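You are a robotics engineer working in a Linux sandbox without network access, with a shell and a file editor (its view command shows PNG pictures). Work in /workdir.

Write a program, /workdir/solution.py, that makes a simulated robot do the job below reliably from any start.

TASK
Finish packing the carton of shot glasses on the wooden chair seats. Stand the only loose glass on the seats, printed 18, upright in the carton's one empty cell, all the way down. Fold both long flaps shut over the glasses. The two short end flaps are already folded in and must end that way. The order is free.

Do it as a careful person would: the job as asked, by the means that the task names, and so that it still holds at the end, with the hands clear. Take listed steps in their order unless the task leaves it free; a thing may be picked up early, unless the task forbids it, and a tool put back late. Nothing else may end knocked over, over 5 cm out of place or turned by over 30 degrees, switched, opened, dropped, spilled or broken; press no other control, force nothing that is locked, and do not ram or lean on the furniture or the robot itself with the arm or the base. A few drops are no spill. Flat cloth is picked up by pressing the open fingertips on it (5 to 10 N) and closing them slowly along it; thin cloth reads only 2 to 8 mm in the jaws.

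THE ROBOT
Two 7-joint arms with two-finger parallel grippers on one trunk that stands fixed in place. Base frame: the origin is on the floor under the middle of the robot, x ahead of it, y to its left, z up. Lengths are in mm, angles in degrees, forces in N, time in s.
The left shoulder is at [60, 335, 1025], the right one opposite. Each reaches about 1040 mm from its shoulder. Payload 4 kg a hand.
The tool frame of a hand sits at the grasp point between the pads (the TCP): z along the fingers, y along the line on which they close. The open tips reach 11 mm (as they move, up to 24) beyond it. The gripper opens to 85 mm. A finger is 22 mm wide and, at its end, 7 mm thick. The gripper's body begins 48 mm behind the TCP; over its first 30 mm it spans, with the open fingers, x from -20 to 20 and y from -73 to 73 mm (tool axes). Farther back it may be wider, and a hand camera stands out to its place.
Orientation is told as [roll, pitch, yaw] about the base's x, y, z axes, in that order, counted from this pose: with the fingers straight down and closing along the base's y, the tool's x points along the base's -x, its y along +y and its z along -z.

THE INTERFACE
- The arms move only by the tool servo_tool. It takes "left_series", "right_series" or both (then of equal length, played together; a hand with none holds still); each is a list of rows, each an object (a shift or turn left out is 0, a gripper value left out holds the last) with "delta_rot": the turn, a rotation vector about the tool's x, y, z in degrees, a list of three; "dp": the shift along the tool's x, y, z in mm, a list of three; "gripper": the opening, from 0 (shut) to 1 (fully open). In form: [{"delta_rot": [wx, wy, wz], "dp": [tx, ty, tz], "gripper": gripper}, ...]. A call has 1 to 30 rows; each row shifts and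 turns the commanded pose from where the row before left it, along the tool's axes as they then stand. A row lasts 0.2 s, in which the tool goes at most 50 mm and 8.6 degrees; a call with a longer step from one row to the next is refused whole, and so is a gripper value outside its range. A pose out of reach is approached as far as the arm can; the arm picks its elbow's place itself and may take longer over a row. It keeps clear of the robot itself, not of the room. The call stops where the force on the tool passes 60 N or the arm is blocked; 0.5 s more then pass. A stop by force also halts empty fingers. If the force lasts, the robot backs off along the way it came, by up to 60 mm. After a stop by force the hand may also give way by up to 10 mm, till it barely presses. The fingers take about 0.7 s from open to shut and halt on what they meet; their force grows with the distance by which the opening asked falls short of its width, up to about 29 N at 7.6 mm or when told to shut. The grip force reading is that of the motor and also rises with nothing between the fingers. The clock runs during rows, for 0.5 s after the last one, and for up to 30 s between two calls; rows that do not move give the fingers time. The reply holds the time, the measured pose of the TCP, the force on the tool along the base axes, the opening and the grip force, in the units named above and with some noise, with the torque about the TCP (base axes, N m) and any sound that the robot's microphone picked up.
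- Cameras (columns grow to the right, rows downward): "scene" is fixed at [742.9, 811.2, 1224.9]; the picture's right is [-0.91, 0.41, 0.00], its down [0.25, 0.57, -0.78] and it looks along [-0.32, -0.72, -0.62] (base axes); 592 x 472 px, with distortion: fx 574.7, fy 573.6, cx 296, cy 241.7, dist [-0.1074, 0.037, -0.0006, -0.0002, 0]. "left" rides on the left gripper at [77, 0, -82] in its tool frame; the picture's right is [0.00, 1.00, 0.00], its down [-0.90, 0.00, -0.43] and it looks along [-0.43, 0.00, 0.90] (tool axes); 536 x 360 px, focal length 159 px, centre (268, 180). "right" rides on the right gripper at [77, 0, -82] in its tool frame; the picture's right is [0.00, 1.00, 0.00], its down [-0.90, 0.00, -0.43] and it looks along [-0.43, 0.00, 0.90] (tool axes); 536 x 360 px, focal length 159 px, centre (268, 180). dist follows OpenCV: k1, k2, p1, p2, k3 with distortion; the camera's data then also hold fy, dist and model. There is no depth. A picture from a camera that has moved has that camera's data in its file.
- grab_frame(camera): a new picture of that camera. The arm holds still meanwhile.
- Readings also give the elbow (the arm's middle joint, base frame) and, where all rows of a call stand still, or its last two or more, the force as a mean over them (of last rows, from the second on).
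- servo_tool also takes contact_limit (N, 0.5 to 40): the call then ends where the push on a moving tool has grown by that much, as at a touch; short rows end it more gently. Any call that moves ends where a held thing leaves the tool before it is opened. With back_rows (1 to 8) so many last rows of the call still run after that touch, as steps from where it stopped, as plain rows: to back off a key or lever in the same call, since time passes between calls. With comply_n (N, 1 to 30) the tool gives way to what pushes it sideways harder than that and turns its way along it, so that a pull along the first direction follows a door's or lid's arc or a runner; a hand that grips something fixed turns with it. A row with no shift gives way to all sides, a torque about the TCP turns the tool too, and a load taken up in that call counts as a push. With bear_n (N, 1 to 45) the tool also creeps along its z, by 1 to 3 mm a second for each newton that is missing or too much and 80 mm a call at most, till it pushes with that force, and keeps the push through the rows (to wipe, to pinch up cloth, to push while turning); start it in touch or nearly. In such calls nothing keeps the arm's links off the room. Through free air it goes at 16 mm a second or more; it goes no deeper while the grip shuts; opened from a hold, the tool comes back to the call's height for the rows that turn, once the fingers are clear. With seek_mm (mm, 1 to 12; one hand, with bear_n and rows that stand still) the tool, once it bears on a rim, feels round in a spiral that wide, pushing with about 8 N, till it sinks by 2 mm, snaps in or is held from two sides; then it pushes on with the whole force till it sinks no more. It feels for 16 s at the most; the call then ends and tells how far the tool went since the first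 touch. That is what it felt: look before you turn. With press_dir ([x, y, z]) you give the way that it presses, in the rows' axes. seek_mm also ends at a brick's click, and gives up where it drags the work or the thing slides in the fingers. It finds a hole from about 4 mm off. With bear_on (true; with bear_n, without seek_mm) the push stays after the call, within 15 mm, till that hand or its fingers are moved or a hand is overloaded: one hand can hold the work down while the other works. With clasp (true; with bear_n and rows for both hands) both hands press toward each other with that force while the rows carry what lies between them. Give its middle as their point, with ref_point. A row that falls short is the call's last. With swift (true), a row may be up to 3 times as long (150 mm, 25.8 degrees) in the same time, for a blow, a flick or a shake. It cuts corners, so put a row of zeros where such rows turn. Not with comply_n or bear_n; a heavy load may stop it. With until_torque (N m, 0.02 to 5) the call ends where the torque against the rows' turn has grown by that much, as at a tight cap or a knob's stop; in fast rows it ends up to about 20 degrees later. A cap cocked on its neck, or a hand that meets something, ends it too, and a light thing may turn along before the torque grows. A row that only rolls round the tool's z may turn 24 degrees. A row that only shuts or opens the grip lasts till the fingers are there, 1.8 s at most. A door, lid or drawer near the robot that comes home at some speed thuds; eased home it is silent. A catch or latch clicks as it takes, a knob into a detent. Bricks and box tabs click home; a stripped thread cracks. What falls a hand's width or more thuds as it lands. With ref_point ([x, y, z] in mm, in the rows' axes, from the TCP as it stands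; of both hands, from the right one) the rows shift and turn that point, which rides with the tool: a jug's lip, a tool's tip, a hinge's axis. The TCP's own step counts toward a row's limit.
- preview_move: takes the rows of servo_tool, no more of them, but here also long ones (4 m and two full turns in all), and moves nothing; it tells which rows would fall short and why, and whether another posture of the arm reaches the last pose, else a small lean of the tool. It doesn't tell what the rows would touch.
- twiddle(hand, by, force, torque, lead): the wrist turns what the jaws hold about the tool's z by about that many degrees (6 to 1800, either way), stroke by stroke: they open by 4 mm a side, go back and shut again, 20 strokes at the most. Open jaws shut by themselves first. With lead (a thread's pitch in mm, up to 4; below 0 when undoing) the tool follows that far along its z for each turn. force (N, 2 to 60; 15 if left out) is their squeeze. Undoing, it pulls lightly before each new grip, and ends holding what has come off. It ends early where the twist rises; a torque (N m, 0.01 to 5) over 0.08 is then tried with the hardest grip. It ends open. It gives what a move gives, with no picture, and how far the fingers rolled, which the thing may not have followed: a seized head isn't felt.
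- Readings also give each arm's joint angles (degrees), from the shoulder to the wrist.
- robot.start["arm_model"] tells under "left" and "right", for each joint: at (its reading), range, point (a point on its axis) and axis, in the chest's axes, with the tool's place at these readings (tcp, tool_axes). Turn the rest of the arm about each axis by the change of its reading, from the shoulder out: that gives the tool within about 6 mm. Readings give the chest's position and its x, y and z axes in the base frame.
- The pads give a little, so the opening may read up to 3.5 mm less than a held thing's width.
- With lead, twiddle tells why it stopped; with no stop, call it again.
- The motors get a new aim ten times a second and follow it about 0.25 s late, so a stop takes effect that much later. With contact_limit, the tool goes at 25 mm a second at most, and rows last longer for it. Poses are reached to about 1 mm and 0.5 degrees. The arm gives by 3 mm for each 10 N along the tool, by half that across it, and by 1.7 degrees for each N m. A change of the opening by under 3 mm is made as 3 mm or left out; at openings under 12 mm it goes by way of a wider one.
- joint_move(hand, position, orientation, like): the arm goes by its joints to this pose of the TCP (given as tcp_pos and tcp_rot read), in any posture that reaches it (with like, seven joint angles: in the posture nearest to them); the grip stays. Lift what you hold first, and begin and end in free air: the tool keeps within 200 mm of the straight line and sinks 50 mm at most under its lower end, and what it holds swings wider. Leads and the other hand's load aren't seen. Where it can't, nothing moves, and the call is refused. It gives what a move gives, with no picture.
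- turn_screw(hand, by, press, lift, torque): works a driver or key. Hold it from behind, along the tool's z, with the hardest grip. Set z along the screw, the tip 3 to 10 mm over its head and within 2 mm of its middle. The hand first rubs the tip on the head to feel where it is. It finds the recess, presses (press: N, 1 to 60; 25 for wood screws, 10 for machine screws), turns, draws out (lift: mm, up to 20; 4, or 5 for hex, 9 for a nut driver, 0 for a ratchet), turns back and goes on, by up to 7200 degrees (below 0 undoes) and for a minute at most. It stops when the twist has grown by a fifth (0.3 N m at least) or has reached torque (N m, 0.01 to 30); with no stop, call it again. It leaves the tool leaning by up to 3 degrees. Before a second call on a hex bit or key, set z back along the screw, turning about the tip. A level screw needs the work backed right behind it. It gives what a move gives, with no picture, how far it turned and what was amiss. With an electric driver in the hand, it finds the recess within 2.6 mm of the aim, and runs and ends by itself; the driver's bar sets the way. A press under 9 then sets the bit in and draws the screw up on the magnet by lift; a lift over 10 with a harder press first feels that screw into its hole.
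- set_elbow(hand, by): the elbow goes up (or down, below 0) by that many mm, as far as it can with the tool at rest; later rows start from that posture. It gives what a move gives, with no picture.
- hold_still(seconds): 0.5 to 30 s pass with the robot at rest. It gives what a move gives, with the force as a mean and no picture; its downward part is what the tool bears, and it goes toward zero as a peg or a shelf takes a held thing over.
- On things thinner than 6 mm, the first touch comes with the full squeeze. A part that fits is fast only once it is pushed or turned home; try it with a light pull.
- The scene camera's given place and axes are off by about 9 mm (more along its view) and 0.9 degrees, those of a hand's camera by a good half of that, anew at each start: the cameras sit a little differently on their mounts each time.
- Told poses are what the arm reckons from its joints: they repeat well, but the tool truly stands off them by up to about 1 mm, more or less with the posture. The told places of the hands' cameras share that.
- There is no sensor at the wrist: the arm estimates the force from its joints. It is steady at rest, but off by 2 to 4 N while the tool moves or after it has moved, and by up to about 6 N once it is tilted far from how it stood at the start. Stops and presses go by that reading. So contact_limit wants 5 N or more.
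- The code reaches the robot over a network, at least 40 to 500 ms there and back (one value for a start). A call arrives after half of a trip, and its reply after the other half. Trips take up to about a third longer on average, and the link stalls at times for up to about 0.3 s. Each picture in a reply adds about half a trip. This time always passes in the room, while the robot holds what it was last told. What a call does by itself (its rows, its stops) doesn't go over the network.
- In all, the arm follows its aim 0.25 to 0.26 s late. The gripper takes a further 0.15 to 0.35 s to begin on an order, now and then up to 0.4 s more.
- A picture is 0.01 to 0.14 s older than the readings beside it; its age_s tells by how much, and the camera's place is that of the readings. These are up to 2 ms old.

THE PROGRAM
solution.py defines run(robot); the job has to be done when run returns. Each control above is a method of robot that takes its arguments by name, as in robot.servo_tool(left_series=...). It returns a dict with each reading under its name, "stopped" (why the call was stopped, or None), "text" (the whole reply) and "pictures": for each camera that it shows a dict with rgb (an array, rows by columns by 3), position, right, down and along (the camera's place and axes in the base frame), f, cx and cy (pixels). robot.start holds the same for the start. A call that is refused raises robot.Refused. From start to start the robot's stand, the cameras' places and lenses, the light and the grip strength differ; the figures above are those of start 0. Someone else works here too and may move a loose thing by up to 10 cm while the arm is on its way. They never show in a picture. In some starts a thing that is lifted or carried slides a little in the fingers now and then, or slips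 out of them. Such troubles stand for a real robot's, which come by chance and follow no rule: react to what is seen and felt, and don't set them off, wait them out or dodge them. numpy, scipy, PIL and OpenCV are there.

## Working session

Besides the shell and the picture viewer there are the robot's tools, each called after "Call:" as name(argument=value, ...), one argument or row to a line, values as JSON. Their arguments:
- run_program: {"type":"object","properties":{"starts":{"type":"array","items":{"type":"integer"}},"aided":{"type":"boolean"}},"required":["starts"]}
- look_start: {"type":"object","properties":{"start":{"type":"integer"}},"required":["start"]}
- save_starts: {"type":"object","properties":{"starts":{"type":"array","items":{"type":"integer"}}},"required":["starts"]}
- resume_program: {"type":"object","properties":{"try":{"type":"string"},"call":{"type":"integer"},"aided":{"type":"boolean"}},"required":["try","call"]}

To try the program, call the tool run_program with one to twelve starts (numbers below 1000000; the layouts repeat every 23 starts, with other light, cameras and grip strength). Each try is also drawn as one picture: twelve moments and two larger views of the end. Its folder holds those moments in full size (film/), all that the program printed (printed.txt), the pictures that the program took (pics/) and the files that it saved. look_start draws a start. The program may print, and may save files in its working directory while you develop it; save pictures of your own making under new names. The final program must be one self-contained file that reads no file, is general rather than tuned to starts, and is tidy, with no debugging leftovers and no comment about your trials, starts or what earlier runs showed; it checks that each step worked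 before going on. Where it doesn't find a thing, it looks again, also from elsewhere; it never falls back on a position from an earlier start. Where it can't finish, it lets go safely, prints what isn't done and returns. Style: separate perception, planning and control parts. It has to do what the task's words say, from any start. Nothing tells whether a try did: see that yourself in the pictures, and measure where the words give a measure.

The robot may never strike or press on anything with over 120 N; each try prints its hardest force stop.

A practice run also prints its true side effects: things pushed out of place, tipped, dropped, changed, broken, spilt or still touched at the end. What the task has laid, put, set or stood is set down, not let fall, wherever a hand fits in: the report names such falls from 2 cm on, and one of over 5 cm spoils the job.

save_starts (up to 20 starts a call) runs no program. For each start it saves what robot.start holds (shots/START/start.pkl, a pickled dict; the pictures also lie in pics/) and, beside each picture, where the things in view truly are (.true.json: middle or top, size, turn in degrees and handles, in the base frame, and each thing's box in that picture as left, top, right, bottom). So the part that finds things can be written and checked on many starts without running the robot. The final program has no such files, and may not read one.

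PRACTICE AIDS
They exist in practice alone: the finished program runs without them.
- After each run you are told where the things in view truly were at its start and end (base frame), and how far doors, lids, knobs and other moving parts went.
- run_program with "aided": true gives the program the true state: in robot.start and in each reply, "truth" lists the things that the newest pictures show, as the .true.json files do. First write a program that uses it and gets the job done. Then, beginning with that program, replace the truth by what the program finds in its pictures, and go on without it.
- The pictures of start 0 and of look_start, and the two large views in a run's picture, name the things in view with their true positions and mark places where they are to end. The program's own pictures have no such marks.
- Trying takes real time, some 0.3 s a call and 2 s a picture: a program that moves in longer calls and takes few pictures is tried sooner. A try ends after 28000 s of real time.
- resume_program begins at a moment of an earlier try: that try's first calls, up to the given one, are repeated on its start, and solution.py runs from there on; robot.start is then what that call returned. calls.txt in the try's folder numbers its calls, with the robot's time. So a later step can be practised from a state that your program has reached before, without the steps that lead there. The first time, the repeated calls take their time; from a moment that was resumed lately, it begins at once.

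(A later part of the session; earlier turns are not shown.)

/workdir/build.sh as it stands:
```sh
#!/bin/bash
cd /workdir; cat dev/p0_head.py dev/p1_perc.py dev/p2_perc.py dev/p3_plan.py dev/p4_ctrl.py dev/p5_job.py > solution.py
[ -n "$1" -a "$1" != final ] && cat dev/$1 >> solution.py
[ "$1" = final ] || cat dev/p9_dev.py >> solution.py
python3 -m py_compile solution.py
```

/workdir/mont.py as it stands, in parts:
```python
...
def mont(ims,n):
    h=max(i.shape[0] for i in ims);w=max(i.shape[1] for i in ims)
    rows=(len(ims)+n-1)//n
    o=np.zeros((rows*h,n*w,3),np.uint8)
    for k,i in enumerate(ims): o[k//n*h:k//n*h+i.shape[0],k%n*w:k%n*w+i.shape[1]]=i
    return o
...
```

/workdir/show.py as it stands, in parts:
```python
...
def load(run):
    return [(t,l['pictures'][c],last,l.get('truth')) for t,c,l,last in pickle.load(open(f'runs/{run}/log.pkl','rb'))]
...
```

```bash
cd /workdir && ls runs/010_start2/pics | tail -24; cat mont.py; ls runs/006_start1; cat runs/006_start1/printed.txt | head -40 | cut -c1-220
```

```text
046_right.json
046_right.png
048_right.json
048_right.png
051_right.json
051_right.png
053_right.json
053_right.png
057_right.json
057_right.png
059_right.json
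059_right.png
070_right.json
070_right.png
073_right.json
073_right.png
082_right.json
082_right.png
084_right.json
084_right.png
086_right.json
086_right.png
089_right.json
089_right.png
import cv2,numpy as np,pickle,sys
def mont(ims,n):
    h=max(i.shape[0] for i in ims);w=max(i.shape[1] for i in ims)
    rows=(len(ims)+n-1)//n
    o=np.zeros((rows*h,n*w,3),np.uint8)
    for k,i in enumerate(ims): o[k//n*h:k//n*h+i.shape[0],k%n*w:k%n*w+i.shape[1]]=i
    return o
if __name__=='__main__':
  for cam in('scene','right','left'):
    ims=[]
    for s in range(12):
        d=pickle.load(open(f'shots/{s}/start.pkl','rb'))
        im=d['pictures'][cam]['rgb'][:,:,::-1].copy()
        cv2.putText(im,str(s),(5,25),0,0.9,(0,255,0),2);ims.append(im)
    cv2.imwrite(f'v/m_{cam}.png',mont(ims,3 if cam!='scene' else 4))
calls.txt
film
film.png
log.pkl
long.txt
pics
printed.txt
solution.py
['g[0, 0, 41]t0o48.8', 'l[-1, -5, 130]t0o26.0stopped in row 5 (right hand): the held thing left the tool; the commanded pose is now the', 'c[38, -38, 213]t0o26.0']
```

```bash
cd /workdir && for s in 0 1 3 4 5 6 7 8; do echo $s $(head -c 420 runs/006_start$s/printed.txt); done; sed -n 1,200p runs/006_start1/solution.py | grep -n -i "grip\|lift\|HOLD" | head -20
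```

```text
0 ['g[0, -1, 41]t0o48.9', 'l[0, 0, 36]t0o48.9', 'c[0, 0, 29]t0o48.3', 'd[0, 0, 30]t0o48.3', 529.3, ([513.0, 70.0, 416.0], 0), (477.3, {'wid': -0.0, 'nar': 112.0}), (476.3, {'wid': -0.0, 'nar': -0.0})]
1 ['g[0, 0, 41]t0o48.8', 'l[-1, -5, 130]t0o26.0stopped in row 5 (right hand): the held thing left the tool; the commanded pose is now the', 'c[38, -38, 213]t0o26.0']
3 ['g[0, 0, 41]t0o48.6', 'l[0, -1, 42]t0o48.6', 'c[-1, -1, 41]t0o48.6', 'd[-1, -1, 36]t0o48.6', 462.6, ([512.0, 69.0, 416.0], 0), (477.4, {'wid': -0.0, 'nar': 112.0}), (477.1, {'wid': -0.0, 'nar': -0.0})]
4 ['moved at 35: [ -2. -54. 0.]', 'g[-1, 0, 42]t0o49.9', 'l[-1, 0, 41]t0o49.9', 'c[0, 0, 41]t0o49.9', 'd[0, 0, 42]t0o49.9', 461.9, ([464.0, 120.0, 416.0], 0), (477.2, {'wid': -0.0, 'nar': 112.0}), (477.7, {'wid': -0.0, 'nar': -0.0})]
5 ['moved at 35: [83. 30. 0.]', 'g[-1, 0, 42]t0o49.7', 'l[0, -1, 42]t0o49.7', 'c[-1, -1, 42]t0o49.7', 'd[-1, 0, 42]t0o49.7', 462.2, ([512.0, 119.0, 416.0], 0), (477.5, {'wid': -0.0, 'nar': 112.0}), (477.4, {'wid': -0.0, 'nar': -0.0})]
6 ['g[0, 0, 41]t0o48.7', 'l[1, 0, 41]t0o48.7', 'c[1, 0, 41]t0o48.7', 'd[0, 0, 41]t0o48.7', 462.6, ([511.0, 70.0, 416.0], 0), (477.4, {'wid': -0.0, 'nar': 112.0}), (477.1, {'wid': -0.0, 'nar': -0.0})]
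7 ['g[-1, 0, 41]t0o48.9', 'l[0, 0, 42]t0o48.9', 'c[0, 0, 41]t0o48.9', 'd[-1, 0, 41]t0o48.9', 462.3, ([463.0, 119.0, 416.0], 0), (477.3, {'wid': -0.0, 'nar': 112.0}), (477.4, {'wid': -0.0, 'nar': -0.0})]
8 ['g[-1, 0, 40]t0o48.8', 'l[0, 0, 40]t0o48.8', 'c[0, -1, 40]t0o48.8', 'd[-1, 0, 40]t0o48.8', 462.1, ([512.0, 120.0, 416.0], 0), (477.2, {'wid': -0.0, 'nar': 112.0}), (477.0, {'wid': -0.0, 'nar': -0.0})]
11:    def rows(s,p,R,p1,R1,step=40,rstep=8,grip=None):
17:            if grip is not None: row['gripper']=grip
20:    def go(s,h,p1,R1=None,step=40,rstep=8,grip=None,quiet=False,**kw):
24:        rows=s.rows(p,R,p1,R1,step,rstep,grip)
35:        print(np.round(tag,1) if not isinstance(tag,str) else tag,'->',l['time_s'],l[h+'_tcp_pos'],l[h+'_tcp_rot'],'F',l[h+'_force'],'o',l[h+'_opening'],l[h+'_gripper_force'],(l['stopped'] or '')[:70],[x for x in l['text'].split('\n') if 'sound' in x or 'heard' in x],flaps(l))
36:    def grip(s,h,g):
37:        s.last=s.r.servo_tool(**{h+'_series':[{'gripper':g}]}); s.show(h,'grip')
72:    g.grip('right',0.3); g.pic('right','held')
78:    g.go('right',G+[0,0,185],Ry,step=20); off('l');g.pic('right','lifted')
85:    g.grip('right',0.66)
91:        g.go(h,C+[0,sg*150,140],rpy(),grip=0)
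95:        g.go(h,C+[40,0,170],grip=1);g.pic(h,'flap')
```

```bash
cd /workdir && python3 - <<'E'
import cv2
from mont import mont
ims=[cv2.resize(cv2.imread(f'runs/010_start2/pics/{n}_right.png'),None,fx=1.5,fy=1.5,interpolation=cv2.INTER_CUBIC) for n in ('082','084','086','089')]
cv2.imwrite('v/ly.png',mont(ims,2))
E
```

```text
(no output)
```

View /workdir/v/ly.png

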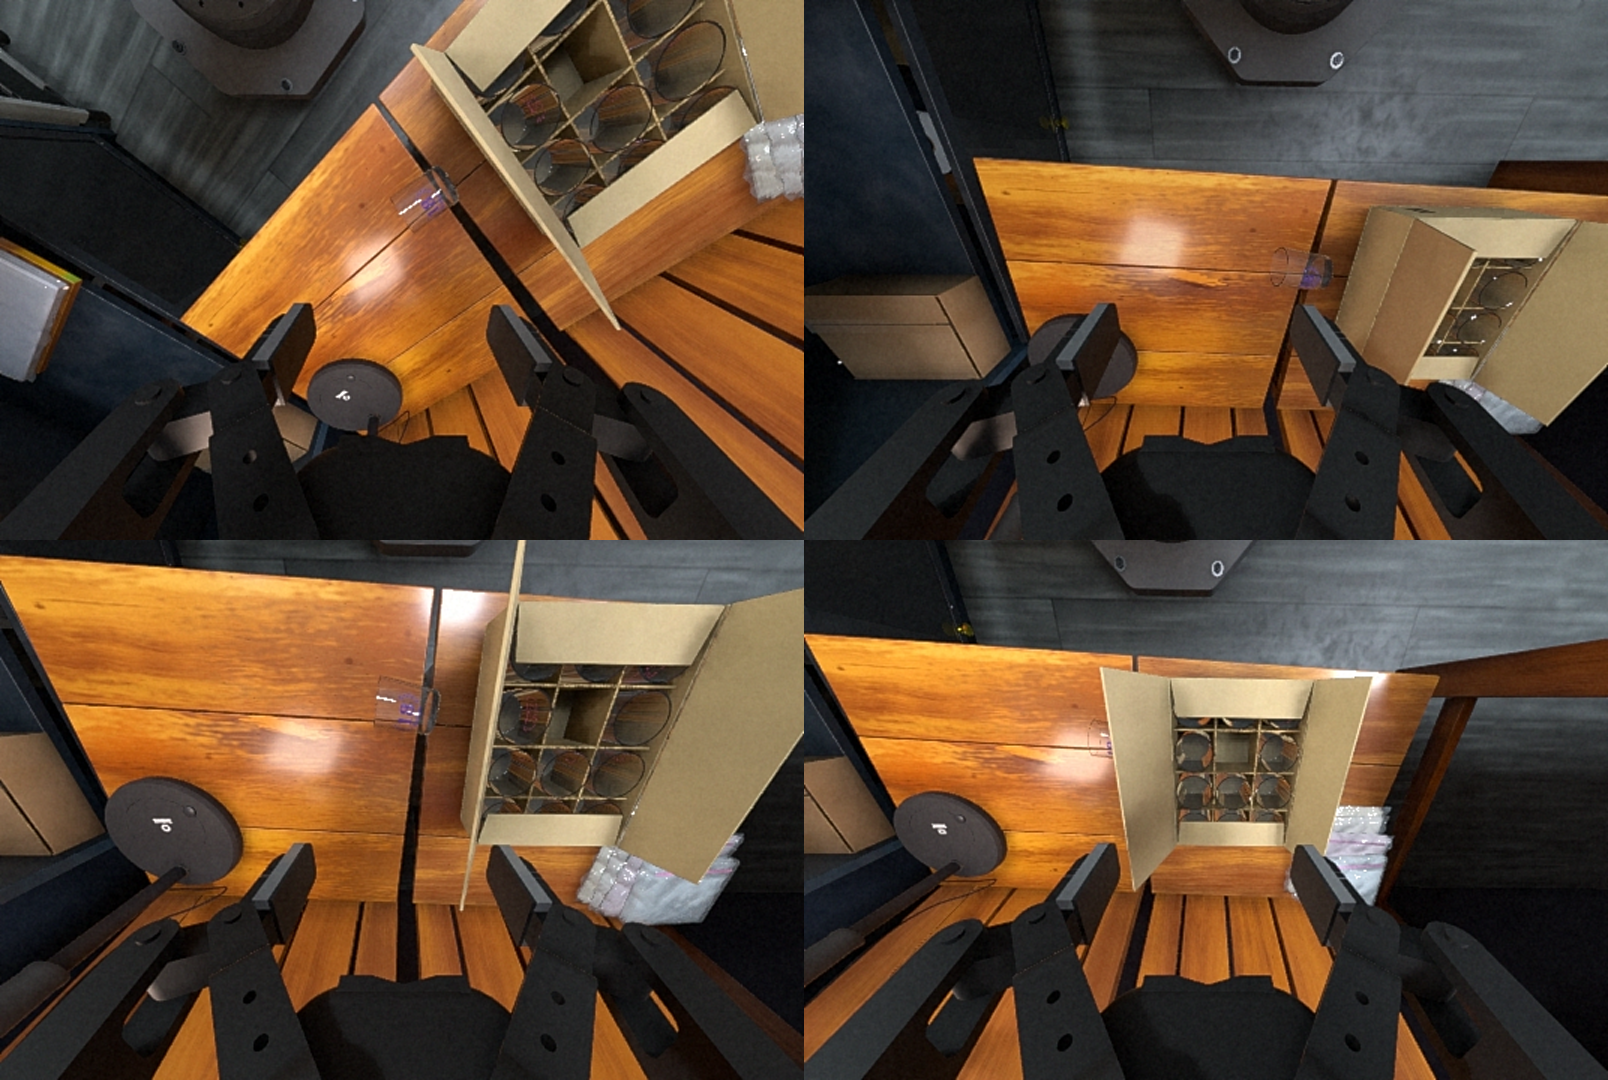

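```bash
cd /workdir && python3 - <<'E'
import pickle,numpy as np
for s in (0,2):
    log=pickle.load(open(f'runs/010_start{s}/log.pkl','rb'))
    last=None
    for i,(n,t,r) in enumerate(log):
        g=[x for x in r.get('truth',[]) if x['name']=='ring light head']
        if g:
            v={k:g[0][k] for k in g[0] if k in('centre','angle','turned','state','position','yaw','joint','opened') or 'deg' in k}
            cur=str(g[0])
            if cur!=last: print(s,i+1,t[:30],r.get('right_tcp_pos'),r.get('right_elbow'),cur[:330])
            last=cur
E
```

```text
0 1 move<survey [522.2, -150.0, 738.4] [383.9, -293.0, 1290.9] {'name': 'ring light head', 'centre': [652.0, -385.0, 813.0], 'handles': [[569.0, -363.0, 898.0]], 'moves': 'turns', 'axis': [-0.26, -0.97, 0.0], 'pivot': [729.0, -414.0, 720.0], 'now': 0.0, 'shut_open': [-55.0, 8.0]}
0 59 move<leave_seat<carry<pack_gla [494.4, -144.4, 636.6] [412.9, -239.0, 1234.0] {'name': 'ring light head', 'centre': [652.0, -385.0, 813.0], 'handles': [[568.0, -363.0, 898.0]], 'moves': 'turns', 'axis': [-0.26, -0.97, 0.0], 'pivot': [729.0, -414.0, 720.0], 'now': 0.1, 'shut_open': [-55.0, 8.0]}
2 1 move<survey [524.8, -139.5, 703.5] [398.1, -273.0, 1267.9] {'name': 'ring light head', 'centre': [652.0, -335.0, 813.0], 'handles': [[569.0, -313.0, 898.0]], 'moves': 'turns', 'axis': [-0.26, -0.97, 0.0], 'pivot': [729.0, -364.0, 720.0], 'now': 0.0, 'shut_open': [-55.0, 8.0]}
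2 67 move<look_from<seek_glass<pack [448.6, -170.7, 600.0] [422.0, -234.0, 1216.1] {'name': 'ring light head', 'centre': [652.0, -335.0, 813.0], 'handles': [[568.0, -313.0, 898.0]], 'moves': 'turns', 'axis': [-0.26, -0.97, 0.0], 'pivot': [729.0, -364.0, 720.0], 'now': 0.1, 'shut_open': [-55.0, 8.0]}
```

```bash
cd /workdir && ./build.sh
```

```text
(no output)
```

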